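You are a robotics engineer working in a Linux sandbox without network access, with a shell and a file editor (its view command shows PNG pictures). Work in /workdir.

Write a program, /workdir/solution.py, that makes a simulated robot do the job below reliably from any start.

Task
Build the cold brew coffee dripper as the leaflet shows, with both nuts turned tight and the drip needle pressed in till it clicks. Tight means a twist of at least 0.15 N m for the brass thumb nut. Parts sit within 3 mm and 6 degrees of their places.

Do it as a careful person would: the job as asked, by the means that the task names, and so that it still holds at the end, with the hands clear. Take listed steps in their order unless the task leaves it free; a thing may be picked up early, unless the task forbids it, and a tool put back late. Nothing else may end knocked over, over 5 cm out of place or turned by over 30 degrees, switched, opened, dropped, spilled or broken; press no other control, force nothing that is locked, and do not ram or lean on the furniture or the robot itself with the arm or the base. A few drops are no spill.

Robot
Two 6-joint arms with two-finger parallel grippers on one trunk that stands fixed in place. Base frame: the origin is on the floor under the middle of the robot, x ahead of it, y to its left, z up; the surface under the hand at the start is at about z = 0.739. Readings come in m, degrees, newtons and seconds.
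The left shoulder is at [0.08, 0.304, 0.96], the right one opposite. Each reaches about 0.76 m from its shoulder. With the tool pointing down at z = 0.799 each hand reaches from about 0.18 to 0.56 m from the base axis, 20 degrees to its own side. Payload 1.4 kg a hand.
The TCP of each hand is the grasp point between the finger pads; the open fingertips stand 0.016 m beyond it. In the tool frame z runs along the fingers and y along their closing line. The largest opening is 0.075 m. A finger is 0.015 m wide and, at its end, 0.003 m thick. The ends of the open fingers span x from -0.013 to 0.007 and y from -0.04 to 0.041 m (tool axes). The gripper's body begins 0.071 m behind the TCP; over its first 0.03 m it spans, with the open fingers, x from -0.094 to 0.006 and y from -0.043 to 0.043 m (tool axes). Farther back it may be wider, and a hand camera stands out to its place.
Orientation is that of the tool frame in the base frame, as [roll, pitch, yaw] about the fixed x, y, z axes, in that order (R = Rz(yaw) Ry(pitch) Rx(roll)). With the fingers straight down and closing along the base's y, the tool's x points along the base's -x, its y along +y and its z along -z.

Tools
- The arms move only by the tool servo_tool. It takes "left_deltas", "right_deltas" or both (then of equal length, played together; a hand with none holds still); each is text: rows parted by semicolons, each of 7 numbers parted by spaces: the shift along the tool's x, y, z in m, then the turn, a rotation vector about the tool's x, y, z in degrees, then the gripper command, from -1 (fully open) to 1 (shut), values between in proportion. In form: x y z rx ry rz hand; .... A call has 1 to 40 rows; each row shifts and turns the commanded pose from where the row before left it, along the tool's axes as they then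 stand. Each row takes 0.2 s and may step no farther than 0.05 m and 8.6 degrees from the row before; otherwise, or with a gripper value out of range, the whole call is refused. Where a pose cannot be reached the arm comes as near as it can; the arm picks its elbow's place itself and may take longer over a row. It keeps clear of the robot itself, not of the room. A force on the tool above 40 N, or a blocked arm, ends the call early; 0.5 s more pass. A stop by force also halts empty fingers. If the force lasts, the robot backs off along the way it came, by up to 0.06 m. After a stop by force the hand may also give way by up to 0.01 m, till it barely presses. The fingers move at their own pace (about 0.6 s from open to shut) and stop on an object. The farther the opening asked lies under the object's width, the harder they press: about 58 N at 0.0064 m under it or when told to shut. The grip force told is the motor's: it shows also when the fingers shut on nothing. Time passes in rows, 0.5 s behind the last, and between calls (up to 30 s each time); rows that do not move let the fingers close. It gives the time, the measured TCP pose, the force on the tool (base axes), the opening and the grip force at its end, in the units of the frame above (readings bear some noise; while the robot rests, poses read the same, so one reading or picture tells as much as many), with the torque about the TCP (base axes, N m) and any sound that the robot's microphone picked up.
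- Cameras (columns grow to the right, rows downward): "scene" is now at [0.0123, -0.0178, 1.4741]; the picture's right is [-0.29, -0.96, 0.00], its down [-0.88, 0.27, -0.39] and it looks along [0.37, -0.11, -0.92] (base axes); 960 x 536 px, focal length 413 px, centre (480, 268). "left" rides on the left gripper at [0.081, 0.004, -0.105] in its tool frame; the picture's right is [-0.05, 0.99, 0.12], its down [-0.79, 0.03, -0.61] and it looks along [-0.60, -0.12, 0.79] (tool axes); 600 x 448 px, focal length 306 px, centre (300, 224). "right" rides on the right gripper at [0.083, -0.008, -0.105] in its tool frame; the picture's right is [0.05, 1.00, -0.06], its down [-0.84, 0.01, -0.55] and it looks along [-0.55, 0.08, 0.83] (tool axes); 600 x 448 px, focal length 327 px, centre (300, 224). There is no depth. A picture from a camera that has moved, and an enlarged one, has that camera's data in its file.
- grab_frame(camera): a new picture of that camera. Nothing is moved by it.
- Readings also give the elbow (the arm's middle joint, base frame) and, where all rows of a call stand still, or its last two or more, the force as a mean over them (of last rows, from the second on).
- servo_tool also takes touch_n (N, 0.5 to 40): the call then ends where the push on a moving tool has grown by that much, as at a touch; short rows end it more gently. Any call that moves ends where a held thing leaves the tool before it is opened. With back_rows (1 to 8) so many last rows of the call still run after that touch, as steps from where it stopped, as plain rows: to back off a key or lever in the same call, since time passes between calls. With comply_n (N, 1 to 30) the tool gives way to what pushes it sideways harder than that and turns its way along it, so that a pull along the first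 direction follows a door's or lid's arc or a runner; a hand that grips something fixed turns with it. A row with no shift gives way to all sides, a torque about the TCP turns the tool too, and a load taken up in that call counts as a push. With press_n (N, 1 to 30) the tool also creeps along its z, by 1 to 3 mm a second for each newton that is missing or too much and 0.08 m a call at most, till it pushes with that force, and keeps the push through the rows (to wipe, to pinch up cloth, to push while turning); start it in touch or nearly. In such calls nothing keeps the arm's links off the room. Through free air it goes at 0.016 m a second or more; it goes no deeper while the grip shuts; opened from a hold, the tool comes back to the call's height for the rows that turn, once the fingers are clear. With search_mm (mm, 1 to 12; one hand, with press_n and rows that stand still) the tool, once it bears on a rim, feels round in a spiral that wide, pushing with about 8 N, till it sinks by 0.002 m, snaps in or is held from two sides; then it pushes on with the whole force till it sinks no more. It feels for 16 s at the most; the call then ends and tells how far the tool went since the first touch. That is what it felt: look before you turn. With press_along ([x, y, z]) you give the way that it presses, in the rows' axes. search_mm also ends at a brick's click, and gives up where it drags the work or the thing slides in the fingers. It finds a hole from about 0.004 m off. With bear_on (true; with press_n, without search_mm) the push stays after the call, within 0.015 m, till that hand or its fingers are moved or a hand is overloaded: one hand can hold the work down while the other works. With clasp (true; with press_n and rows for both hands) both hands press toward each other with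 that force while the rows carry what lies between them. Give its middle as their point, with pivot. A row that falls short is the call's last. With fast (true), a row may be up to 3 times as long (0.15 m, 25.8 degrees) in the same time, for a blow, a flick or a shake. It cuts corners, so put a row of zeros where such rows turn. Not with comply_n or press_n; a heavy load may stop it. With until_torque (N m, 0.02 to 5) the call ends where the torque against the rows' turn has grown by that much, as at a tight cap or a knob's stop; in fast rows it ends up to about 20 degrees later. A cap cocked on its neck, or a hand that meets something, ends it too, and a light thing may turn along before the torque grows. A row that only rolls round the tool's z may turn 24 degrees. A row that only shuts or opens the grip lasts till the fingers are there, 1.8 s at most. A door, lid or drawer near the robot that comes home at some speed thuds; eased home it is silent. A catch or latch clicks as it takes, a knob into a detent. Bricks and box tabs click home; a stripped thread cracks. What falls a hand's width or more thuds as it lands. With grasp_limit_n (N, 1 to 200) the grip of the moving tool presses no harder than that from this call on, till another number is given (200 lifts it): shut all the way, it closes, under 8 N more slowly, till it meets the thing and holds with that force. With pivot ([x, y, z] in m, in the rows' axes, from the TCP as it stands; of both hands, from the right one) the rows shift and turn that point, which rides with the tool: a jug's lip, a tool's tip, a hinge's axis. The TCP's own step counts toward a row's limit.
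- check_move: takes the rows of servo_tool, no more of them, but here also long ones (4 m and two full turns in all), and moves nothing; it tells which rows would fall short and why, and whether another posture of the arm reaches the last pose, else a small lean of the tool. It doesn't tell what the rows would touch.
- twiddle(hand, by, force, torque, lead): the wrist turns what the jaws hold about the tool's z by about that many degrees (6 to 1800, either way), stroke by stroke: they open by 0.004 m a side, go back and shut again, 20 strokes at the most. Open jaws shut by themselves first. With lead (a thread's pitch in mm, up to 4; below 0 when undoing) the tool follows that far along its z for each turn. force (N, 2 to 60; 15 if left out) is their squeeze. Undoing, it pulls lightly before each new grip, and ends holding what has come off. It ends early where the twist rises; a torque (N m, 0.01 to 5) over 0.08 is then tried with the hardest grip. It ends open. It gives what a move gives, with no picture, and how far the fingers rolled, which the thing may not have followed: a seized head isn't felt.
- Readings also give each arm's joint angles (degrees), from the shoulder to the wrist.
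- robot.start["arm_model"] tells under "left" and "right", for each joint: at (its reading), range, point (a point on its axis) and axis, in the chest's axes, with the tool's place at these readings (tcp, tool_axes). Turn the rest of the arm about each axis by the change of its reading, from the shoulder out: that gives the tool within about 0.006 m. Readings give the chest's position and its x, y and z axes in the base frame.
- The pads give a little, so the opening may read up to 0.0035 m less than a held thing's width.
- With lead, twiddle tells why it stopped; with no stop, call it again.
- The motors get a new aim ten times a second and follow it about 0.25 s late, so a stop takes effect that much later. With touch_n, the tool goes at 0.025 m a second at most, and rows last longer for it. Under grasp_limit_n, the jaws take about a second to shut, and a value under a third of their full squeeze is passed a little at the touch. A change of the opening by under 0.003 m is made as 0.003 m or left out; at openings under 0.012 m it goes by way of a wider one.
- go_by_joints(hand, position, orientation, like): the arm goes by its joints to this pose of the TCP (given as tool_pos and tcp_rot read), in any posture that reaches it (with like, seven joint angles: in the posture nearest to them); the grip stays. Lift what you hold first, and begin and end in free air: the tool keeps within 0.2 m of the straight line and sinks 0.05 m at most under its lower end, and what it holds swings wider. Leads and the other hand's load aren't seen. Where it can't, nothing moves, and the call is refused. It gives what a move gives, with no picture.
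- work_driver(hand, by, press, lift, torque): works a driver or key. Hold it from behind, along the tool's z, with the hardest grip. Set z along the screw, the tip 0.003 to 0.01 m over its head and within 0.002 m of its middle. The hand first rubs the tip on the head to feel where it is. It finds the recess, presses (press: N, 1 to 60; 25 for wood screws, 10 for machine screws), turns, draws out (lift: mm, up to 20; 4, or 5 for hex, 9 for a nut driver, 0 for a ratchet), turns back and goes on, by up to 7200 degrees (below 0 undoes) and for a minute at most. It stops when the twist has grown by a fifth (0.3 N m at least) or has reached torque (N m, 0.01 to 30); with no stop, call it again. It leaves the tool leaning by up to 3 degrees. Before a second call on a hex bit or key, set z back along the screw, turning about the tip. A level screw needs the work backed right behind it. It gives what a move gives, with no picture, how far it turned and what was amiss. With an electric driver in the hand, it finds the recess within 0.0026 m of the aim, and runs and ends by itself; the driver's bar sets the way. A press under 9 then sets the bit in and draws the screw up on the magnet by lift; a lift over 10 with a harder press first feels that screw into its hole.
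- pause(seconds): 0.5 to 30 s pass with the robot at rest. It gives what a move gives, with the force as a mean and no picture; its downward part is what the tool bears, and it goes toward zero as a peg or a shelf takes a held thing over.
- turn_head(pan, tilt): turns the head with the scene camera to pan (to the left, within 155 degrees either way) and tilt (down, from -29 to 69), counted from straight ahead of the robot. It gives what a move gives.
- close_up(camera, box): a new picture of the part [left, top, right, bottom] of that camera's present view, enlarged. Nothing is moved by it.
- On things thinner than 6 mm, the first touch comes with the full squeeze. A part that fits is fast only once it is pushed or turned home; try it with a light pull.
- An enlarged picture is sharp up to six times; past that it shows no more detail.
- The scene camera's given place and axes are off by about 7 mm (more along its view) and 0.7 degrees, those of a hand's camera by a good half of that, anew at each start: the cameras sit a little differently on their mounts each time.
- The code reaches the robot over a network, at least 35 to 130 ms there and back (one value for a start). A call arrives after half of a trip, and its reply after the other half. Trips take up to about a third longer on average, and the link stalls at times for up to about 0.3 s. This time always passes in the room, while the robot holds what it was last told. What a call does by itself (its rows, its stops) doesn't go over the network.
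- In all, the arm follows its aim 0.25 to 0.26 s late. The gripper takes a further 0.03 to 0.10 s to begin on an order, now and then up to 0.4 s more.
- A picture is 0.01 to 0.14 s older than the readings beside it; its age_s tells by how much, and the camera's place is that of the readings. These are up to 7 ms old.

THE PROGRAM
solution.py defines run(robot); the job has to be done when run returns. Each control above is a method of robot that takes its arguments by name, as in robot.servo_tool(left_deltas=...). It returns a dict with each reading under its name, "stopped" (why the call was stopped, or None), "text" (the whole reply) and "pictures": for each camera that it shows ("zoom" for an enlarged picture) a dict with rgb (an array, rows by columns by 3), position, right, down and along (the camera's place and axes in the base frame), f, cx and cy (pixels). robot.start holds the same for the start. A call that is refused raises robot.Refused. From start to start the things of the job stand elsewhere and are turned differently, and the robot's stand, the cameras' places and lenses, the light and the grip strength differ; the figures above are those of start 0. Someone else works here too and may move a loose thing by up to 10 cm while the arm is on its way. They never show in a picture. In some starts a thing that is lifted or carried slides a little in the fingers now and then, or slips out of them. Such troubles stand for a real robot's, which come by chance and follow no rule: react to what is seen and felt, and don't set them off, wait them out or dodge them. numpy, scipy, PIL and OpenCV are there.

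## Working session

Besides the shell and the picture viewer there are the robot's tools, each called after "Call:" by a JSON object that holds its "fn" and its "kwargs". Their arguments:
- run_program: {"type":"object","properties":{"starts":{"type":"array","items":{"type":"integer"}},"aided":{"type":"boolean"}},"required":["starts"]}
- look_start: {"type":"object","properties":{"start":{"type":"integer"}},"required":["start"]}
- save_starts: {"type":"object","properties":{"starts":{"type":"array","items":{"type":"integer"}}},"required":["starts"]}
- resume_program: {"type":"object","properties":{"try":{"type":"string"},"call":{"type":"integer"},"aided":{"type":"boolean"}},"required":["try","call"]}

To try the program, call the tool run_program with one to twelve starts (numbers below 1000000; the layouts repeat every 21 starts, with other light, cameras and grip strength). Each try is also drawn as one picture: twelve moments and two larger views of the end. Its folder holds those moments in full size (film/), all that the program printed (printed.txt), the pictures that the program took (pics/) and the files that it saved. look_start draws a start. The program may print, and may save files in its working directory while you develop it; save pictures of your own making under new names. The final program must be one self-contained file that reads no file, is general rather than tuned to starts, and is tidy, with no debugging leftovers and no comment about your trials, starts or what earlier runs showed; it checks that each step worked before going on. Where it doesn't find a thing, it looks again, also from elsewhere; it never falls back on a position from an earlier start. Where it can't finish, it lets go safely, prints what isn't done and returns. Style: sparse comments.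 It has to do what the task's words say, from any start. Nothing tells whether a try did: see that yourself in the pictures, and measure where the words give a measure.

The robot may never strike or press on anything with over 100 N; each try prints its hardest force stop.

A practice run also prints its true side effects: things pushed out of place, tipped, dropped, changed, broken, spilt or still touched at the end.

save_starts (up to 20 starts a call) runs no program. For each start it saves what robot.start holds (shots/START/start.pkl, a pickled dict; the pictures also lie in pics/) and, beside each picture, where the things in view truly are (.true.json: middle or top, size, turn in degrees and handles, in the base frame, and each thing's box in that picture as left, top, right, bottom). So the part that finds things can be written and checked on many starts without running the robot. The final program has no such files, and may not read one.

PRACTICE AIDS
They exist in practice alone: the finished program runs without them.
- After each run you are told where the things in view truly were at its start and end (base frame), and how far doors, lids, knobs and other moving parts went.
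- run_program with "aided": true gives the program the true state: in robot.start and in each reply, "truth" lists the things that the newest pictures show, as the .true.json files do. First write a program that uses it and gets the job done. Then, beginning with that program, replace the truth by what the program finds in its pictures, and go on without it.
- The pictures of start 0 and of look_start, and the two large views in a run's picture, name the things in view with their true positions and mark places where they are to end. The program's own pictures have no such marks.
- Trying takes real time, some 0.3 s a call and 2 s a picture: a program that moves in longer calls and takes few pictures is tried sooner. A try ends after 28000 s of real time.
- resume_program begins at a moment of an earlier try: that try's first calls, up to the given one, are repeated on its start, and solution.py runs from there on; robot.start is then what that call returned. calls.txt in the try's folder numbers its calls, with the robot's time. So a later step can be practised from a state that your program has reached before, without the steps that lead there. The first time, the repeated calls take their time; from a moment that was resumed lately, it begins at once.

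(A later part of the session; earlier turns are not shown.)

```bash
cd /workdir && cat src/h_arm.py src/i_sight.py src/j_build.py src/dev.py exp/main.py
```

```text
from g_plan import *


# ---------------------------------------------------------------- moving

class Setback(Exception):
    """A step didn't go as planned and has to be begun again."""


class Dropped(Setback):
    pass


class Arm(Limb):
    """Moves by true poses, which it turns into the poses that have to be commanded."""

    def connect(self, call):
        self.call, self.command, self.opening = call, self.read, OPEN
        self.lag = np.zeros(6)
        self.load = None

    @property
    def parked(self):
        a = SIDE[self.name] * 65 * DEG
        return inverse(self.name, frame(shoulder(self.name) + 0.25 * heading(a) + UP * 0.05, tool_axes(a, 0)))

    def send(self, commands, **options):
        reply = None
        for k in range(0, len(commands), 40):
            rows = []
            for T in commands[k:k + 40]:
                D, self.command = inv(self.command) @ T, T
                row = (*D[:3, 3], *rotvec(D[:3, :3]) / DEG, 1 - 2 * self.opening / OPEN)
                rows.append(' '.join(f'{value:.6f}' for value in row))
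            reply = self.call('servo_tool', **{self.name + '_deltas': '; '.join(rows)}, **options)
            if reply['stopped']:
                self.command, self.lag = self.read, np.zeros(6)
                if self.load and 'left the tool' in reply['stopped']:
                    raise Dropped(f'the {self.load.kind} slipped out of the fingers')
                if not {'touch_n', 'until_torque'} & set(options):
                    raise Setback(reply['stopped'])
                break
        return reply

    def follow(self, postures, lags=None, **options):
        """Goes through these true postures, one in each row."""
        lags = np.broadcast_to(self.lag if lags is None else lags, (len(postures), 6))
        wanted = np.clip([self.angles_to_read(q) for q in postures] + lags, JOINT_LOW, JOINT_HIGH)
        commands, last = [], self.command
        for T in forward(self.name, wanted):
            count = 1 + int(np.max(np.divide(gap_between(last, T), (0.048, 8.3 * DEG))))
            commands += [blend(last, T, (k + 1) / count) for k in range(count)]
            last = T
        return self.send(commands, **options)

    @property
    def aim(self):
        """The true posture that the present command stands for."""
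        q = inverse(self.name, self.command) - self.lag
        return q + self.error(self.levers_at(q + self.belief.x[self.offsets]), self.belief.x)

    def travel(self, path):
        postures = []
        for a, b in zip(path, path[1:]):
            stretch = self.subdivide(np.array([a, b]), 0.032 if self.load else 0.042, 7.5 * DEG)
            postures += [(2 * a + stretch[1]) / 3, *(stretch[1:-1]), (stretch[-2] + 2 * b) / 3, b]
        lags, self.lag = np.linspace(self.lag, 0, len(postures) + 1), np.zeros(6)
        self.follow(postures + postures[-1:], lags)

    def line(self, *poses, step=0.012, **options):
        """Goes straight from pose to pose, by at most `step` in each row."""
        way, last = [], forward(self.name, self.aim)
        for T in poses:
            count = 1 + int(np.max(np.divide(gap_between(last, T), (step, 6 * DEG))))
            way += [blend(last, T, (k + 1) / count) for k in range(count)]
            last = T
        return self.follow(inverse(self.name, np.array(way + [last])), **options)

    def settle(self, T, within, point=(0, 0, 0.016)):
        """Makes up for the soft joints till that point of the tool rests where it should."""
        for _ in range(5):
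            miss, turn = norm(apply(T, point) - apply(self.pose(), point)), gap_between(T, self.pose())[1]
            note('   settle', (apply(self.pose(), point) - apply(T, point)) / MM, turn / DEG, self.lag / DEG)  # DEV
            if miss < within and turn < within / 0.06:
                return True
            self.lag = np.clip(self.lag + 0.85 * (self.aim - self.angles()), -4 * DEG, 4 * DEG)
            self.follow([inverse(self.name, T)] * 2)
        return False

    def jaws(self, opening, force=25):
        self.opening = opening
        self.send([self.command], grasp_limit_n=force)
        return self.gap
from h_arm import *


# ---------------------------------------------------------------- looking

class Observer:
    """Keeps the world's belief in step with what the cameras show."""

    def __init__(self, robot):
        self.robot, self.world = robot, World(robot.start, Arm)
        self.arms = list(self.world.arms.values())
        self.views = {name: Picture(data, name) for name, data in robot.start['pictures'].items()}
        self.heard = ''
        for arm in self.arms:
            arm.connect(self.call)

    def call(self, tool, **arguments):
        reply = getattr(self.robot, tool)(**arguments)
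        if 'left_tool_pos' in reply:
            self.heard += reply['text']
            for arm in self.arms:
                arm.take_readings(reply)
        return reply

    def whole(self, camera):
        self.raw = self.call('grab_frame', camera=camera)['pictures'][camera]
        self.views[camera] = Picture(self.raw, camera)
        return self.views[camera]

    def close_up(self, camera, points):
        """An enlarged picture of these points."""
        view, arm = self.views[camera], self.world.arms.get(camera)
        P = apply(inv(arm.pose() @ arm.mount if arm else self.world.camera(view)), points)
        uv = np.clip(view.project(P), 0, view.size)
        half = view.size / 2 * np.clip(np.max((np.ptp(uv, axis=0) + 30) / view.size), 0.4 if arm else 0.2, 1)
        if half[0] > 0.42 * view.size[0]:
            return self.whole(camera)
        middle = np.clip((uv.min(0) + uv.max(0)) / 2, half, view.size - half)
        box = [float(value) for value in (*(middle - half), *(middle + half))]
        return Picture(self.call('close_up', camera=camera, box=box)['pictures']['zoom'], camera)

    def mosaic(self):
        """The whole table, from enlarged parts of the scene camera's view."""
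        view = self.whole('scene')
        near = view.project(apply(inv(view.told), (0.16, 0, self.world.table)))[1]
        half, tiles = view.size / 6, []
        for row in (1, 2.85):
            for column in (-1.88, 0, 1.88):
                middle = np.clip((view.size[0] / 2 + column * half[0], near - row * half[1]), half, view.size - half)
                box = [float(value) for value in (*(middle - half), *(middle + half))]
                tiles.append(self.call('close_up', camera='scene', box=box)['pictures']['zoom'])
        return Picture(stitch(self.raw, tiles), 'scene')

    def pictures(self, arm, points):
        return [self.close_up(arm.name, points), self.close_up('scene', points)]

    def sight(self, pictures, things, doubted, *doubts, least=0.5):
        """Fits the things to the pictures, also allowing that the doubted one has shifted."""
        world, tried = self.world, []
        before = world.belief.P.copy()
        for k, sigma in enumerate((np.zeros(6), *doubts)):
            world.belief.P = before.copy()
            doubted.loosen(sigma)
            fit = world.fit(pictures, things)
            support, count = fit.support()
            tried.append((support * count / (count + 10) / CLARITY.get(things[0].kind, 1) - 0.03 * k, fit, world.belief.P))
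            if tried[-1][0] > 0.8 - 0.1 * k:
                break
        mark, fit, world.belief.P = max(tried, key=lambda row: row[0])
        import dev; dev.sighted(self, pictures, things, tried, fit)  # DEV
        if mark < least:
            world.belief.P = before
            return False
        world.accept(fit)
        return True

    def go(self, arm, goal, opening=None):
        """Takes the arm to a posture, round whatever is in the way."""
        gap = arm.gap if opening is None else max(arm.gap, opening)
        load = np.zeros((0, 4))
        if arm.load:
            load = with_radii(apply(inv(arm.pose()) @ arm.load.place(), evenly(arm.load.shape.skin, 90)), 1 * MM)
        path = Room(self.world, arm).route(arm.aim, goal, gap, load)
        if path is None:
            raise Setback('there is no free way for the arm')
        arm.opening = arm.opening if opening is None else opening
        arm.travel(path)

    def park(self, *arms):
        for arm in arms:
            if np.abs(arm.aim - arm.parked).max() > 0.2:
                self.go(arm, arm.parked, None if arm.load else OPEN)

    def calibrate(self, arm):
        """Learns the arm's joint errors by looking at the things from several postures."""
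        world, side = self.world, SIDE[arm.name]
        for swing, lean, turn in ((5, 0, -10), (-10, 20, -35), (-50, 5, 45)):
            a = side * swing * DEG
            T = frame(shoulder(arm.name) + 0.26 * heading(a) + UP * 0.045, tool_axes(a + side * turn * DEG, lean * DEG))
            self.go(arm, inverse(arm.name, T))
            picture = self.whole(arm.name)
            back = inv(world.camera(picture))
            seen = [t for t in world.known() if t.kind not in (*FITTINGS, *CLARITY) and picture.shows(apply(back, t.middle), 25)]
            seen = sorted(seen, key=lambda t: -t.shape.reach / norm(apply(back, t.middle)))[:8]
            if seen:
                self.sight([picture], seen, seen[0], np.zeros(6), np.zeros(6))
            if len(world.known()) < len(world.things):
                Finder(world, picture).find_lost(False)
        self.park(arm)

    def survey(self):
        world = self.world
        for arm in self.arms:
            world.fit_fingers(self.views[arm.name])
            arm.travel([arm.aim, arm.parked])
        self.call('turn_head', pan=0, tilt=56)
        self.call('pause', seconds=0.5)
        finder = Finder(world, self.mosaic())
        finder.find_lost(False)
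        for arm in self.arms:
            self.calibrate(arm)
        finder.find_lost(True)
from i_sight import *


# ---------------------------------------------------------------- building

NUDGED, MOVED = spread(1.5, 0, 0, 1), spread(6, 0, 0, 4)
SLID, SLID_FAR = np.array([3 * MM, 0.3 * MM, 3 * MM, 0.02, 0.07, 0.02]), np.array([7 * MM, MM, 7 * MM, 0.05, 0.22, 0.05])


class Builder(Observer):
    def __init__(self, robot):
        super().__init__(robot)
        self.begin()

    def begin(self):
        self.base, self.built = self.world.one('base'), []

    def mates(self, step):
        return [self.built[k] for k in step.on] or [self.base]

    def seat(self, step):
        """Where the part of this step belongs, going by the parts that take it."""
        B, mates = self.base.pose(), self.mates(step)
        T = B @ frame(np.array([step.x, 0, step.z]) * MM * self.world.scale)
        if step.on:
            tops = [apply(t.place(), UP * t.shape.height) for t in mates]
            T[:2, 3] = np.mean(tops, 0)[:2]
            if len(mates) == 2:
                T[:3, :3] = rz(np.arctan2(*(tops[1] - tops[0])[1::-1]))
            elif step.kind == 'short':
                T[:3, :3] = rz(yaw_of(mates[0].pose()))
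        return T

    def rise(self, thing):
        return {'long': 0.024, 'needle': 0.026}.get(thing.kind, 0.016)

    def takings(self, things, poses=None):
        return [(t, Grasps(Room(self.world, arm, [t], poses, True), t, t.pose(), self.rise(t), True))
                for t in things for arm in self.arms]

    def leavings(self, thing, T, rise, taking=False):
        return [Grasps(Room(self.world, arm, [thing], alone=True), thing, T, rise, taking) for arm in self.arms]

    def spots(self, thing):
        """Free places on the table where a part can be set down, the handiest first."""
        world = self.world
        grid = grid_over([(0.26, -0.42), (0.54, 0.42)], 0.035) + UP * world.table
        room = Room(world, self.arms[0], [thing], alone=True)
        free = room.gaps(with_radii(grid + UP * 0.012, 0.0), 0.16) - thing.shape.radius
        free = np.minimum(free, world.inside_table(grid) - thing.shape.radius)
        appeal = np.minimum(free, 0.06) - 0.15 * np.linalg.norm(grid[:, :2] - (0.38, 0), axis=1) - (free < 0.012)
        while appeal.max() > -0.5:
            spot = grid[np.argmax(appeal)]
            appeal[np.linalg.norm(grid - spot, axis=1) < 0.08] = -1
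            yield from (shifted(T, spot) for T in turns(frame(), SYMMETRY.get(thing.kind, 0.1), 46 * DEG))

    def plan(self, things, step):
        """The cheapest way to bring one of the things to its seat: a thing, its two grasps and any stop on the table."""
        takings = self.takings(things)
        seats = self.leavings(things[0], self.seat(step), (step.entry * self.world.scale + 14) * MM)
        best = (np.inf,)

        def consider(leavings, extra, spot):
            nonlocal best
            for (thing, taking), leaving in zip(takings, leavings * len(things)):
                cost = taking.cost + leaving.cost + extra
                k = np.argmin(cost)
                if cost[k] < best[0]:
                    best = (cost[k], thing, taking.best[k], leaving.best[k], spot)

        consider(seats, 0, None)
        floor = min(g.cost.min() for _, g in takings) + min(g.cost.min() for g in seats) + 4
        for spot in islice(self.spots(things[0]), 12 * (step.kind not in ('long', 'needle'))):
            if best[0] <= floor + 2:
                break
            again = self.leavings(things[0], spot, 0.016, True)
            consider(again, min(np.min(a.cost + b.cost) for a, b in zip(again, seats)) + 2, spot)
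            floor += 1
        note('plan', step.kind, best[0], *([best[2].arm.name, 'lean', np.arccos(-best[3].tool[2, 2]) / DEG, 'spot', best[4] is not None and best[4][:2, 3]] if len(best) > 1 else []))  # DEV
        return best[1:]

    def pick(self, thing, grasp):
        arm, world = grasp.arm, self.world
        hold, clear = inv(thing.pose()) @ grasp.tool, inv(thing.pose()) @ grasp.clear
        self.park(*set(self.arms) - {arm})
        self.go(arm, inverse(arm.name, grasp.clear), grasp.opening)
        thing.loosen(spread(0.5, 0, 0, 0.5 * (thing.kind in SYMMETRY)))
        if not self.sight(self.pictures(arm, thing.corners), [thing], thing, MOVED):
            thing.local = None
            raise Setback(f'the {thing.kind} is no longer where it was')
        arm.lag = arm.aim - arm.angles()
        arm.line(thing.pose() @ clear, thing.pose() @ hold)
        arm.settle(thing.pose() @ hold, 1 * MM)
        width = GRIPS[thing.kind][0] * MM * world.scale
        gap = arm.jaws(0)
        note(' gap', gap / MM, width / MM, (inv(thing.pose() @ hold) @ arm.pose())[:3, 3] / MM)  # DEV
        if abs(gap + 1 * MM - width) > 4 * MM:
            arm.jaws(grasp.opening)
            arm.line(thing.pose() @ clear)
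            thing.local = None
            raise Setback(f'the fingers missed the {thing.kind}')
        pinch = frame(apply(hold, (0, 0, 0.012)), np.c_[np.cross(hold[:3, 1], UP), hold[:3, 1], UP])
        thing.put(arm, inv(hold), np.array([1.2 * MM, 0.4 * MM, 1.2 * MM, 0.01, 0.02, 0.01]), pinch)
        arm.load = thing
        arm.line(raised(forward(arm.name, arm.aim), grasp.rise), step=0.008)

    def holding(self, grasp, T):
        """The tool pose, near the planned one, that has the held part at T or turned to an equal pose."""
        thing = grasp.arm.load
        in_hand = inv(grasp.arm.pose()) @ thing.pose()
        yaw = yaw_of(inv(T) @ grasp.tool @ in_hand)
        if thing.kind in SYMMETRY:
            yaw -= wrap(yaw, SYMMETRY[thing.kind])
        return T @ frame(R=rz(yaw)) @ inv(in_hand)

    def look_at_work(self, arm, step):
        thing, mates = arm.load, self.mates(step)
        near = [t for t in [self.base] + self.built if t.kind not in CLARITY and t not in mates]
        near = sorted(near, key=lambda t: -t.corners[:, 2].max())[:3]
        entry = raised(self.seat(step), step.snug * MM)
        pictures = self.pictures(arm, np.vstack([thing.corners, apply(entry, 1.2 * thing.shape.corners * (1, 1, -0.2)),
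                                                 apply(entry, SHAPES['lid'].corners * 1.3)]))
        seen = self.sight(pictures, mates + near, self.base, NUDGED, MOVED)
        return self.sight(pictures, [thing], thing, SLID, SLID_FAR) and seen

    def insert(self, grasp, step):
        """Lines the held part up over its seat and lowers it till it is home."""
        arm, thing, size = grasp.arm, grasp.arm.load, MM * self.world.scale

        def over(height):
            return self.holding(grasp, raised(self.seat(step), height * size))

        def offset():
            return (thing.position - self.seat(step)[:3, 3]) / size

        def line_up(height):
            arm.line(over(height), step=0.008)
            for _ in range(3):
                arm.settle(over(height), 0.5 * MM, apply(inv(arm.pose()), thing.position))
                self.look_at_work(arm, step)
                note('  lined up', height, offset(), gap_between(over(height), arm.pose())[1] / DEG)  # DEV
                if norm(offset()[:2]) < 0.6 and gap_between(over(height), arm.pose())[1] < 0.8 * DEG:
                    break

        def lower(height):
            r = arm.line(over(height - 2), step=0.003)
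            note('  lowered', height, offset(), r[arm.name + '_contact_force'])  # DEV
            for radius in (1.2, 2.2):
                if offset()[2] < height + 1:
                    return True
                T = over(offset()[2] - 3)
                arm.line(*[shifted(T, radius * MM * heading(a)) for a in np.arange(9) * np.pi / 4], over(height - 2), step=0.003)
                note('  wiggled', height, offset())  # DEV
            return offset()[2] < height + 1

        self.look_at_work(arm, step)
        arm.lag = arm.aim - arm.angles()
        arm.line(over(max(offset()[2], step.entry + 6)))
        for _ in range(4):
            for height in dict.fromkeys([step.entry, step.snug]):
                line_up(height + 3.5)
            if lower(step.snug - 3.5) and lower(0):
                self.look_at_work(arm, step)
                note('  home', offset())  # DEV
                if offset()[2] < 2:
                    return
            arm.line(over(step.entry + 6), step=0.006)
        raise Setback(f"the {thing.kind} doesn't go into its place")

    def release(self, grasp, parent):
        """Lets go of the held part where it is, and draws the hand back."""
        arm, thing = grasp.arm, grasp.arm.load
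        T = frame(thing.position, rz(yaw_of(thing.pose())))
        if parent is not None:
            local = inv(self.base.pose()) @ frame(parent[:3, 3], T[:3, :3])
            thing.put(self.base, frame(local[:3, 3] / self.world.scale, local[:3, :3]), spread(0.4, 0.4, 0.2, 1))
        else:
            thing.lay(frame((*T[:2, 3], self.world.table), T[:3, :3]), spread(1.5, 0, 0, 1))
        arm.load = None
        arm.jaws(grasp.opening)
        arm.line(shifted(forward(arm.name, arm.aim), (grasp.clear - grasp.tool)[:3, 3]))

    def set_down(self, grasp, spot):
        arm, thing = grasp.arm, grasp.arm.load
        self.sight(self.pictures(arm, thing.corners), [thing], thing, SLID, SLID_FAR)
        arm.lag = arm.aim - arm.angles()
        arm.line(self.holding(grasp, raised(spot, 0.008)), self.holding(grasp, raised(spot, -0.002)), step=0.004)
        self.release(grasp, None)

    def fit_part(self, step):
        things = [t for t in self.world.all(step.kind) if t not in self.built and t.local is not None]
        plan = self.plan(things, step)
        if not plan:
            raise Setback(f'the {step.kind} is out of reach')
        thing, taking, leaving, spot = plan
        arm = taking.arm
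        self.pick(thing, taking)
        self.go(arm, inverse(arm.name, raised(leaving.tool, leaving.rise)))
        if spot is not None:
            return self.set_down(leaving, spot)
        self.insert(leaving, step)
        self.release(leaving, self.seat(step))
        self.base.loosen(spread(0.3, 0, 0, 0.2))
        pictures = self.pictures(arm, np.vstack([t.corners for t in [thing] + self.mates(step)]))
        self.sight(pictures, self.mates(step), self.base, NUDGED)
        self.sight(pictures, [thing], thing, spread(2, 3, 3, 2))
        note('  seated', (thing.position - self.seat(step)[:3, 3]) / MM, tilt_of(thing.pose()) / DEG)  # DEV
        self.built.append(thing)

    def build(self):
        while len(self.built) < len(STEPS):
            import dev; dev.checkpoint(self)  # DEV
            self.fit_part(STEPS[len(self.built)])
import sys, time, os, pickle, re, numpy as np, cv2
np.set_printoptions(precision=2,suppress=True,linewidth=220)
OUT=None;REC=None;N=0;STOP=99;T0=time.time()
def note(*a):
    global OUT
    if OUT is None: OUT=open('say.txt','w')
    print('%d/%.0f'%(REC.n,REC.t) if REC else '',*[('%.3g'%x if isinstance(x,float) else re.sub(r'\[ +','[',re.sub(' +',' ',str(x))) if isinstance(x,np.ndarray) else x) for x in a],file=OUT,flush=True)
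class Done(BaseException): pass
class Rec:
    def __init__(s, robot):
        global REC
        s._r=robot; s.start=robot.start; s.Refused=robot.Refused; s.n=0; s.t=robot.start.get('time_s',0); s.f=open('log.pkl','wb'); s.last=robot.start;REC=s;s.truth={}
        s._put('start',{},robot.start)
    def _put(s,name,kw,r):
        d={k:v for k,v in r.items() if k!='pictures'}
        d['pictures']={c:{k:v for k,v in p.items() if k!='rgb'} for c,p in r['pictures'].items()}
        pickle.dump((s.n,name,kw,d),s.f); s.f.flush()
        if r.get('truth'): s.truth=r['truth']
    def __getattr__(s,name):
        def call(**kw):
            r=getattr(s._r,name)(**kw); s.n+=1; s._put(name,kw,r);s.t=r.get('time_s',s.t)
            if 'left_tool_pos' in r: s.last=r
            if r.get('stopped'): note('STOP',r['stopped'][:110])
            for l in r['text'].splitlines():
                if re.search('sound|heard|click|thud|crack',l): note('SOUND',l[:150])
            return r
        return call
def sighted(job,pictures,things,tried,fit):
    global N
    w=job.world;x=w.outcome(fit);t=things[0];N+=1
    arm=w.arms.get(pictures[0].camera)
    from a_geom import inv,apply
    rel=lambda x: t.pose(x)[:3,3]-(arm.pose(x)[:3,3] if arm else 0)
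    note('    sight#%d'%N,','.join(t.kind for t in things),' '.join('%.2f'%r[0] for r in tried),' '.join('%.2f/%d'%fit.support(view=v) for v in range(len(pictures))),'z2 %.0f'%(fit.x@fit.x),'d',(rel(x)-rel(w.belief.x))*1000)
    ims=[]
    for v,p in enumerate(pictures):
        im=p.rgb.copy()
        for tr in fit.traces:
            if tr.view==v:
                for u,s in zip(tr.uv,tr.support): cv2.circle(im,tuple((u*8).round().astype(int).tolist()),6,(0,255,0) if s>.4 else (255,0,0),-1,cv2.LINE_AA,3)
        ims.append(cv2.resize(im,None,fx=448/im.shape[0],fy=448/im.shape[0],interpolation=cv2.INTER_AREA))
    os.makedirs('ov',exist_ok=True);cv2.imwrite('ov_%03d.jpg'%N,np.hstack(ims)[...,::-1])
def checkpoint(job):
    r=job.robot;job.robot=None
    for v in job.views.values():
        for k in ('tones','hues','pyramid'): v.__dict__.pop(k,None)
    import gzip
    keep={k:v.rgb for k,v in job.views.items()};raw=job.raw;job.raw=None
    for v in job.views.values(): v.rgb=None
    pickle.dump(job,gzip.open('state_%d.pkl'%REC.n,'wb',1));job.robot=r;job.raw=raw
    for k,v in job.views.items(): v.rgb=keep[k]
    note('== checkpoint',len(job.built),'s %.4f table %.4f real %.0f'%(job.world.scale,job.world.table,time.time()-T0),*[job.world.belief.x[a.offsets]*57.3 for a in job.arms])
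    if len(job.built)>=STOP: raise Done
def restore(f,robot=None):
    import gzip
    job=pickle.load(gzip.open(f,'rb'));job.robot=robot
    if REC: REC.n=int(f.split('_')[-1][:-4])
    return job
import sys; sys.path.insert(0,'/workdir/src')
from j_build import *
import dev, traceback
def run(robot):
    dev.STOP=6
    try:
        job=Builder(dev.Rec(robot));job.survey();job.build()
    except dev.Done: pass
    except Exception: note(traceback.format_exc());print(traceback.format_exc()[-600:])
```

```bash
cd /workdir && ls runs runs/014_start2 | head -80 && grep -v '^[0-9/]* find' runs/014_start2/say.txt | head -60 | cut -c1-200; cat exp/lib0.py | head -90; cat tools/mont.py tools/ed.py exp/jl.py
```

```text
runs:
003_start0
004_start0
005_start0
006_start0
006_start2
007_start0
008_start0
009_start0
010_start105
010_start106
011_start107
011_start108
011_start109
011_start110
011_start111
011_start112
011_start113
011_start114
011_start115
011_start116
012_start117
012_start118
012_start119
012_start120
012_start121
012_start122
012_start123
012_start124
012_start125
013_start0
014_start0
014_start2
015_start0
016_start0

runs/014_start2:
calls.txt
film
film.png
log.pkl
ov
ov_001.jpg
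ov_002.jpg
ov_003.jpg
ov_004.jpg
ov_005.jpg
ov_006.jpg
ov_007.jpg
ov_008.jpg
ov_009.jpg
ov_010.jpg
ov_011.jpg
ov_012.jpg
ov_013.jpg
ov_014.jpg
ov_015.jpg
ov_016.jpg
ov_017.jpg
ov_018.jpg
ov_019.jpg
ov_020.jpg
ov_021.jpg
ov_022.jpg
ov_023.jpg
ov_024.jpg
ov_025.jpg
ov_026.jpg
ov_027.jpg
ov_028.jpg
ov_029.jpg
ov_030.jpg
ov_031.jpg
pics
printed.txt
say.txt
solution.py
state_25.pkl
13/22     sight#1 base,long,long,needle,short,filter,dish 0.82 0.83/1462 z2 35 d [9.89 1.5 -12.49]
15/26     sight#2 base,long,long,shelf,shelf,needle,short,dish 0.85 0.85/2168 z2 45 d [1.16 1.45 0.1 ]
17/29     sight#3 base,shelf,shelf,long,long,needle,short,dish 0.86 0.86/1660 z2 66 d [-0.84 6.08 6.29]
20/37     sight#4 shelf,shelf,cup,funnel,dish,nut 0.80 0.77 0.80/1636 z2 20 d [1.86 -3.72 -5.21]
22/40     sight#5 shelf,base,long,long,cup,short,needle,dish 0.81 0.82/2367 z2 65 d [-0.59 3.62 4.9 ]
24/43     sight#6 base,shelf,shelf,long,long,short,short,needle 0.82 0.83/1406 z2 82 d [-3.9 10.53 -1.43]
25/47 == checkpoint 0 s 1.0165 table 0.7447 real 49 [-0.1 -1.52 1.21 -0.1 -1.29 -3.43] [0.05 2.79 -2.11 4.01 -0.24 2.9 ]
25/47 plan cup 1.19 right lean 16 spot False
28/52     sight#7 cup 0.70 0.67 0.65/355 0.79/299 z2 9 d [-0.66 -2.42 -6.17]
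29/54    settle [-0.08 0.81 0.98] 0.256 [0.12 0.21 -0.18 -0.22 -0.45 0.61]
30/55    settle [1.39 0.61 0.87] 0.209 [0.1 0.21 0.06 -0.56 -0.59 0.76]
31/56    settle [0.37 -0.61 -0.33] 0.269 [-0.01 0.06 0.52 -0.81 -0.44 0.75]
32/58  gap 60.5 61 [1.69 -0.66 2.06]
36/65     sight#8 base 0.56 0.53 0.50 0.13/130 0.73/379 z2 5 d [-0.24 -1.22 -0.79]
36/65     sight#9 cup 0.60 0.58 0.55 0.80/344 0.21/156 z2 9 d [1.54 2.23 1.83]
38/68    settle [-0.66 1.19 0.89] 0.333 [0.24 0.48 -0.47 0.13 -0.09 -0.52]
39/69    settle [-0.55 0.09 -0.34] 0.347 [0.23 0.39 -0.12 -0.2 -0.36 -0.44]
40/70    settle [0.04 1.3 -0.53] 0.0363 [0.3 0.35 -0.11 -0.24 -0.62 -0.36]
41/71    settle [0.04 1.2 -0.53] 0.0365 [0.23 0.13 0.16 -0.29 -0.63 -0.3 ]
42/72    settle [0.44 0.8 -0.23] 0.0826 [0.16 -0.08 0.41 -0.34 -0.64 -0.24]
45/72     sight#10 base 0.54 0.51 0.48 0.11/108 0.69/350 z2 3 d [-0.13 -0.12 -0.3 ]
45/72     sight#11 cup 0.53 0.59 0.56 0.81/345 0.26/167 z2 2 d [-0.64 -0.77 1.07]
45/72   lined up 12.5 [0.05 -0.29 13.78] 1.61
45/72    settle [0.05 -0.29 1.31] 1.61 [0.15 -0.25 0.67 -0.42 -0.65 -0.17]
46/74    settle [2.13 0.06 1.06] 0.853 [0.16 -0.23 0.56 -0.17 -0.65 -0.11]
47/75    settle [1.05 0.62 1.02] 0.46 [0.25 0.31 -0.23 0.78 -0.47 -0.09]
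48/76    settle [0.62 0.23 0.73] 0.333 [0.22 0.54 -0.46 1.13 -0.29 -0.04]
49/77    settle [-0.02 0.38 0.37] 0.111 [0.2 0.23 0.26 0.47 -0.14 0.03]
52/78     sight#12 base 0.56 0.53 0.49 0.09/103 0.71/356 z2 2 d [-0.2 0.16 -0.1 ]
52/78     sight#13 cup 0.51 0.59 0.56 0.81/348 0.26/169 z2 4 d [1.07 0.56 -0.19]
52/78   lined up 12.5 [1.78 0.26 12.76] 1.58
52/78    settle [1.81 0.26 0.26] 1.58 [0.14 0.13 0.52 0.24 -0.09 0.03]
53/80    settle [1.08 0.04 -0.08] 0.504 [0.15 0.2 0.42 0.36 -0.01 0.07]
54/81    settle [0.74 0.18 0.07] 0.203 [0.19 0.51 -0.17 1.05 0.08 0.09]
55/82    settle [0.74 -0.01 -0.13] 0.202 [0.2 0.57 -0.27 1.24 0.15 0.07]
56/83    settle [0.44 0.28 0.07] 0.203 [0.23 0.64 -0.44 1.49 0.22 0.03]
59/84     sight#14 base 0.56 0.53 0.50 0.10/101 0.71/361 z2 5 d [-0.71 0.3 -0.23]
59/84     sight#15 cup 0.50 0.58 0.55 0.82/346 0.24/174 z2 1 d [0.47 0.42 0.3 ]
59/84   lined up 12.5 [1.77 0. 12.91] 1.62
60/86   lowered 5.5 [0.59 -0.76 10.23] [-1.4, -3.0, 15.9]
61/89   wiggled 5.5 [0.4 -0.55 10.33]
62/93   wiggled 5.5 [0.39 -0.84 9.98]
64/95    settle [-3. -4.51 -1.05] 1.54 [0.22 0.72 -0.59 1.71 0.3 0.04]
65/96    settle [-2.41 -4.8 -0.95] 1.16 [0.16 0.25 0.05 0.25 0.54 -0.01]
66/97    settle [-0.91 -0.19 -0.48] 0.319 [0.17 0.15 0.06 -0.6 0.81 -0.05]
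67/98    settle [-0.42 0.01 -0.5 ] 0.304 [0.15 -0.01 0.25 -0.87 0.69 -0.08]
68/99    settle [-0.72 0.72 -0.36] 0.237 [0.21 -0.17 0.43 -1.05 0.48 -0.17]
71/100     sight#16 base 0.56 0.53 0.50 0.13/109 0.71/364 z2 1 d [-0.23 -0.11 -0.27]
71/100     sight#17 cup 0.48 0.58 0.55 0.81/345 0.27/182 z2 6 d [-0.32 0.69 1.35]
71/100   lined up 12.5 [-0.5 0.94 13.81] 1.88
71/100    settle [-0.5 0.95 1.33] 1.88 [0.14 -0.09 0.22 -0.82 0.37 -0.23]
72/101    settle [2.47 5.34 1.17] 1.5 [0.14 -0.01 -0.01 -0.58 0.26 -0.27]
73/102    settle [1.94 4.1 1.02] 1.09 [0.16 0.31 -0.37 0.66 -0.16 -0.36]
74/103    settle [1.54 3.29 1.2 ] 0.61 [0.18 0.49 -0.49 1.45 -0.51 -0.46]
75/104    settle [0.88 2.09 0.12] 0.32 [0.21 0.35 0.02 1.51 -0.81 -0.54]
78/105     sight#18 base 0.56 0.53 0.51 0.10/107 0.71/364 z2 2 d [0.08 0.42 0.28]
78/105     sight#19 cup 0.54 0.59 0.56 0.82/343 0.26/181 z2 5 d [1. 0.27 0.09]
78/105   lined up 12.5 [1.98 0.79 12.73] 1.44
78/105    settle [2.01 0.81 0.24] 1.44 [0.11 0.19 0.34 1.58 -0.7 -0.35]
79/107    settle [-1.51 -1.87 -0.4 ] 0.382 [0.1 0.26 0.29 1.88 -0.6 -0.15]
import sys; sys.path.insert(0,'/workdir/src')
from b_kin import *
import pickle, json, time
class Rec:
    """Logs every call and reply (without pixels)."""
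    def __init__(s, robot):
        s._r=robot; s.start=robot.start; s.Refused=robot.Refused; s.n=0; s.f=open('log.pkl','wb'); s.last=robot.start
        s._put('start',{},robot.start)
    def _put(s,name,kw,r):
        d={k:v for k,v in r.items() if k!='pictures'}
        d['pictures']={c:{k:v for k,v in p.items() if k!='rgb'} for c,p in r['pictures'].items()}
        pickle.dump((s.n,name,kw,d),s.f); s.f.flush()
    def note(s,*a):
        pickle.dump((s.n,'note',a,{}),s.f); s.f.flush()
    def __getattr__(s,name):
        def call(**kw):
            r=getattr(s._r,name)(**kw); s.n+=1; s._put(name,kw,r)
            if 'left_tool_pos' in r: s.last=r
            return r
        return call
def readpose(r,h):
    a=np.radians(r[h+'_tcp_rot']); return frame(r[h+'_tool_pos'], rz(a[2])@ry(a[1])@rx(a[0]))
def readq(r,h):
    a=np.array(r[h+'_joint angles']);s=SIDE[h]
    return np.radians([-s*a[0],a[1],a[3],a[4],s*(a[5]-90),s*a[6]])
OUT=None
def say(*a):
    global OUT
    if OUT is None: OUT=open('say.txt','w')
    print(*a,file=OUT,flush=True)
np.set_printoptions(precision=2,suppress=True,linewidth=200)
class A0:
    def __init__(s,robot,h):
        s.r=robot;s.h=h;s.cmd=s.pose;s.grip=-1 if robot.last[h+'_finger_gap']>.074 else 1
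    @property
    def pose(s): return readpose(s.r.last,s.h)
    def rows(s,poses,**kw):
        for k in range(0,len(poses),40):
            rows=[]
            for T in poses[k:k+40]:
                D=inv(s.cmd)@T;s.cmd=T
                rows.append(' '.join('%.6f'%v for v in (*D[:3,3],*(rotvec(D[:3,:3])/DEG),s.grip)))
            r=s.r.servo_tool(**{s.h+'_deltas':';'.join(rows)},**kw)
            if r['stopped']:
                say('STOP',r['stopped'],s.err()); s.cmd=s.pose; break
        return r
    def err(s):
        P=s.pose
        return np.r_[(P[:3,3]-s.cmd[:3,3])*1000, rotvec(P[:3,:3]@s.cmd[:3,:3].T)/DEG]
    def line(s,T,step=.03,still=2,**kw):
        d,a=gap_between(s.cmd,T);n=max(1,int(np.ceil(max(d/step,a/(7*DEG)))))
        return s.rows([blend(s.cmd,T,(i+1)/n) for i in range(n)]+[T]*still,**kw)
    def joint(s,T,step=.03,still=2,**kw):
        q0=inverse(s.h,s.cmd);q1=inverse(s.h,T)
        if leeway(q1)<0:
            say('clip',inverse(s.h,T)/DEG);q1=np.clip(inverse(s.h,T),JOINT_LOW+.02,JOINT_HIGH-.02);T=forward(s.h,q1)
        n=1
        while True:
            P=[forward(s.h,q0+(q1-q0)*i/n) for i in range(n+1)]
            g=np.array([gap_between(a,b) for a,b in zip(P,P[1:])]).max(0)
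            f=max(g[0]/step,g[1]/(7.5*DEG))
            if f<=1: break
            n=int(np.ceil(n*f))
        return s.rows(P[1:]+[T]*still,**kw)
    def jaws(s,gap,**kw):
        s.grip=float(np.clip(1-2*gap/.075,-1,1))
        return s.rows([s.cmd],**kw)
    def park(s):
        a=SIDE[s.h]*65*DEG
        return s.joint(frame(shoulder(s.h)+.25*heading(a)+[0,0,.05],tool_axes(a,0)))
def proj(p, X):
    d = np.array(X) - p['position']
    z = d @ p['along']
    return p['cx'] + p['f']*(d@p['right'])/z, p['cy'] + p['f']*(d@p['down'])/z
def zoom(robot,cam,p,X,k=6):
    u,v=proj(p,X);w,h=p['cx']/k,p['cy']/k
    u=np.clip(u,w,2*p['cx']-w);v=np.clip(v,h,2*p['cy']-h)
    return robot.close_up(camera=cam,box=[float(x) for x in (u-w,v-h,u+w,v+h)])
def loadlog(d):
    import glob,os
    L=[];f=open(d+'/log.pkl','rb')
    while True:
        try: L.append(pickle.load(f))
        except Exception: break
    fs=sorted(glob.glob(d+'/pics/*.png'),key=lambda f:int(os.path.basename(f).split('_')[0]))
    rs=[r for n,name,kw,r in L if name in('grab_frame','close_up')]
    for r,f in zip(rs[::-1],fs[::-1]): r['file']=f
    return L
import sys
from PIL import Image, ImageDraw
def mont(files, out, cols=2, scale=1.0, label=True):
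    ims=[Image.open(f).convert('RGB') if isinstance(f,str) else Image.fromarray(f) for f in files]
    w=int(max(i.width for i in ims)*scale); h=int(max(i.height for i in ims)*scale)
    rows=(len(ims)+cols-1)//cols
    W=Image.new('RGB',(w*cols,h*rows))
    for k,i in enumerate(ims):
        if scale!=1: i=i.resize((int(i.width*scale),int(i.height*scale)),Image.LANCZOS)
        W.paste(i,((k%cols)*w,(k//cols)*h))
        if label and isinstance(files[k],str): ImageDraw.Draw(W).text(((k%cols)*w+3,(k//cols)*h+3),'/'.join(files[k].replace('/pics','').split('/')[-2:]),fill=(255,0,0))
    W.save(out)
if __name__=='__main__':
    mont(sys.argv[4:], sys.argv[1], int(sys.argv[2]), float(sys.argv[3]))
def sub(f,*pairs):
    f='/workdir/'+f;s=open(f).read()
    for a,b in pairs:
        assert s.count(a)==1,(f,a,s.count(a))
        s=s.replace(a,b)
    open(f,'w').write(s)
def cut(f,a,b,new):
    """replace from marker a up to (not including) marker b; b=None -> end"""
    f='/workdir/'+f;s=open(f).read();assert s.count(a)==1,(f,a,s.count(a));i=s.index(a);j=len(s) if b is None else s.index(b,i+1)
    open(f,'w').write(s[:i]+new+s[j:])
import sys; sys.path[:0]=['/workdir/exp']
from lib0 import *
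def seq(d):
    L=loadlog(d);cmd={h:readpose(L[0][3],h) for h in SIDE};out=[]
    for n,name,kw,r in L:
        if name!='servo_tool': continue
        for h in SIDE:
            if h+'_deltas' in kw:
                rows=[np.array(x.split(),float) for x in kw[h+'_deltas'].split(';')];Q=[]
                for v in rows: cmd[h]=cmd[h]@frame(v[:3],rot(v[3:6]*DEG));Q.append(inverse(h,cmd[h]))
                out.append((n,h,np.array(Q),inverse(h,readpose(r,h)),r))
                if r['stopped']: cmd[h]=readpose(r,h)
    return out
if __name__=='__main__':
    S=seq(sys.argv[1]);rg=[int(a) for a in sys.argv[2:]];f=lambda v:' '.join('%5.2f'%x for x in v/DEG)
    for a,b in zip(S,S[1:]):
        if any(x<=b[0]<=y for x,y in zip(rg[::2],rg[1::2])): print(b[0],'%2d'%len(b[2]),'dc',f(b[2][-1]-a[2][-1]),'| dq',f(b[3]-a[3]),'| c-q',f(b[2][-1]-b[3]))
```

```bash
cd /workdir && python tools/mont.py pics/m.png 2 1.0 runs/014_start2/ov_00{4,5,6}.jpg runs/014_start2/ov_003.jpg && python tools/mont.py pics/m2.png 1 1.0 runs/014_start2/ov_00{7,8,9}.jpg
```

```text
(no output)
```

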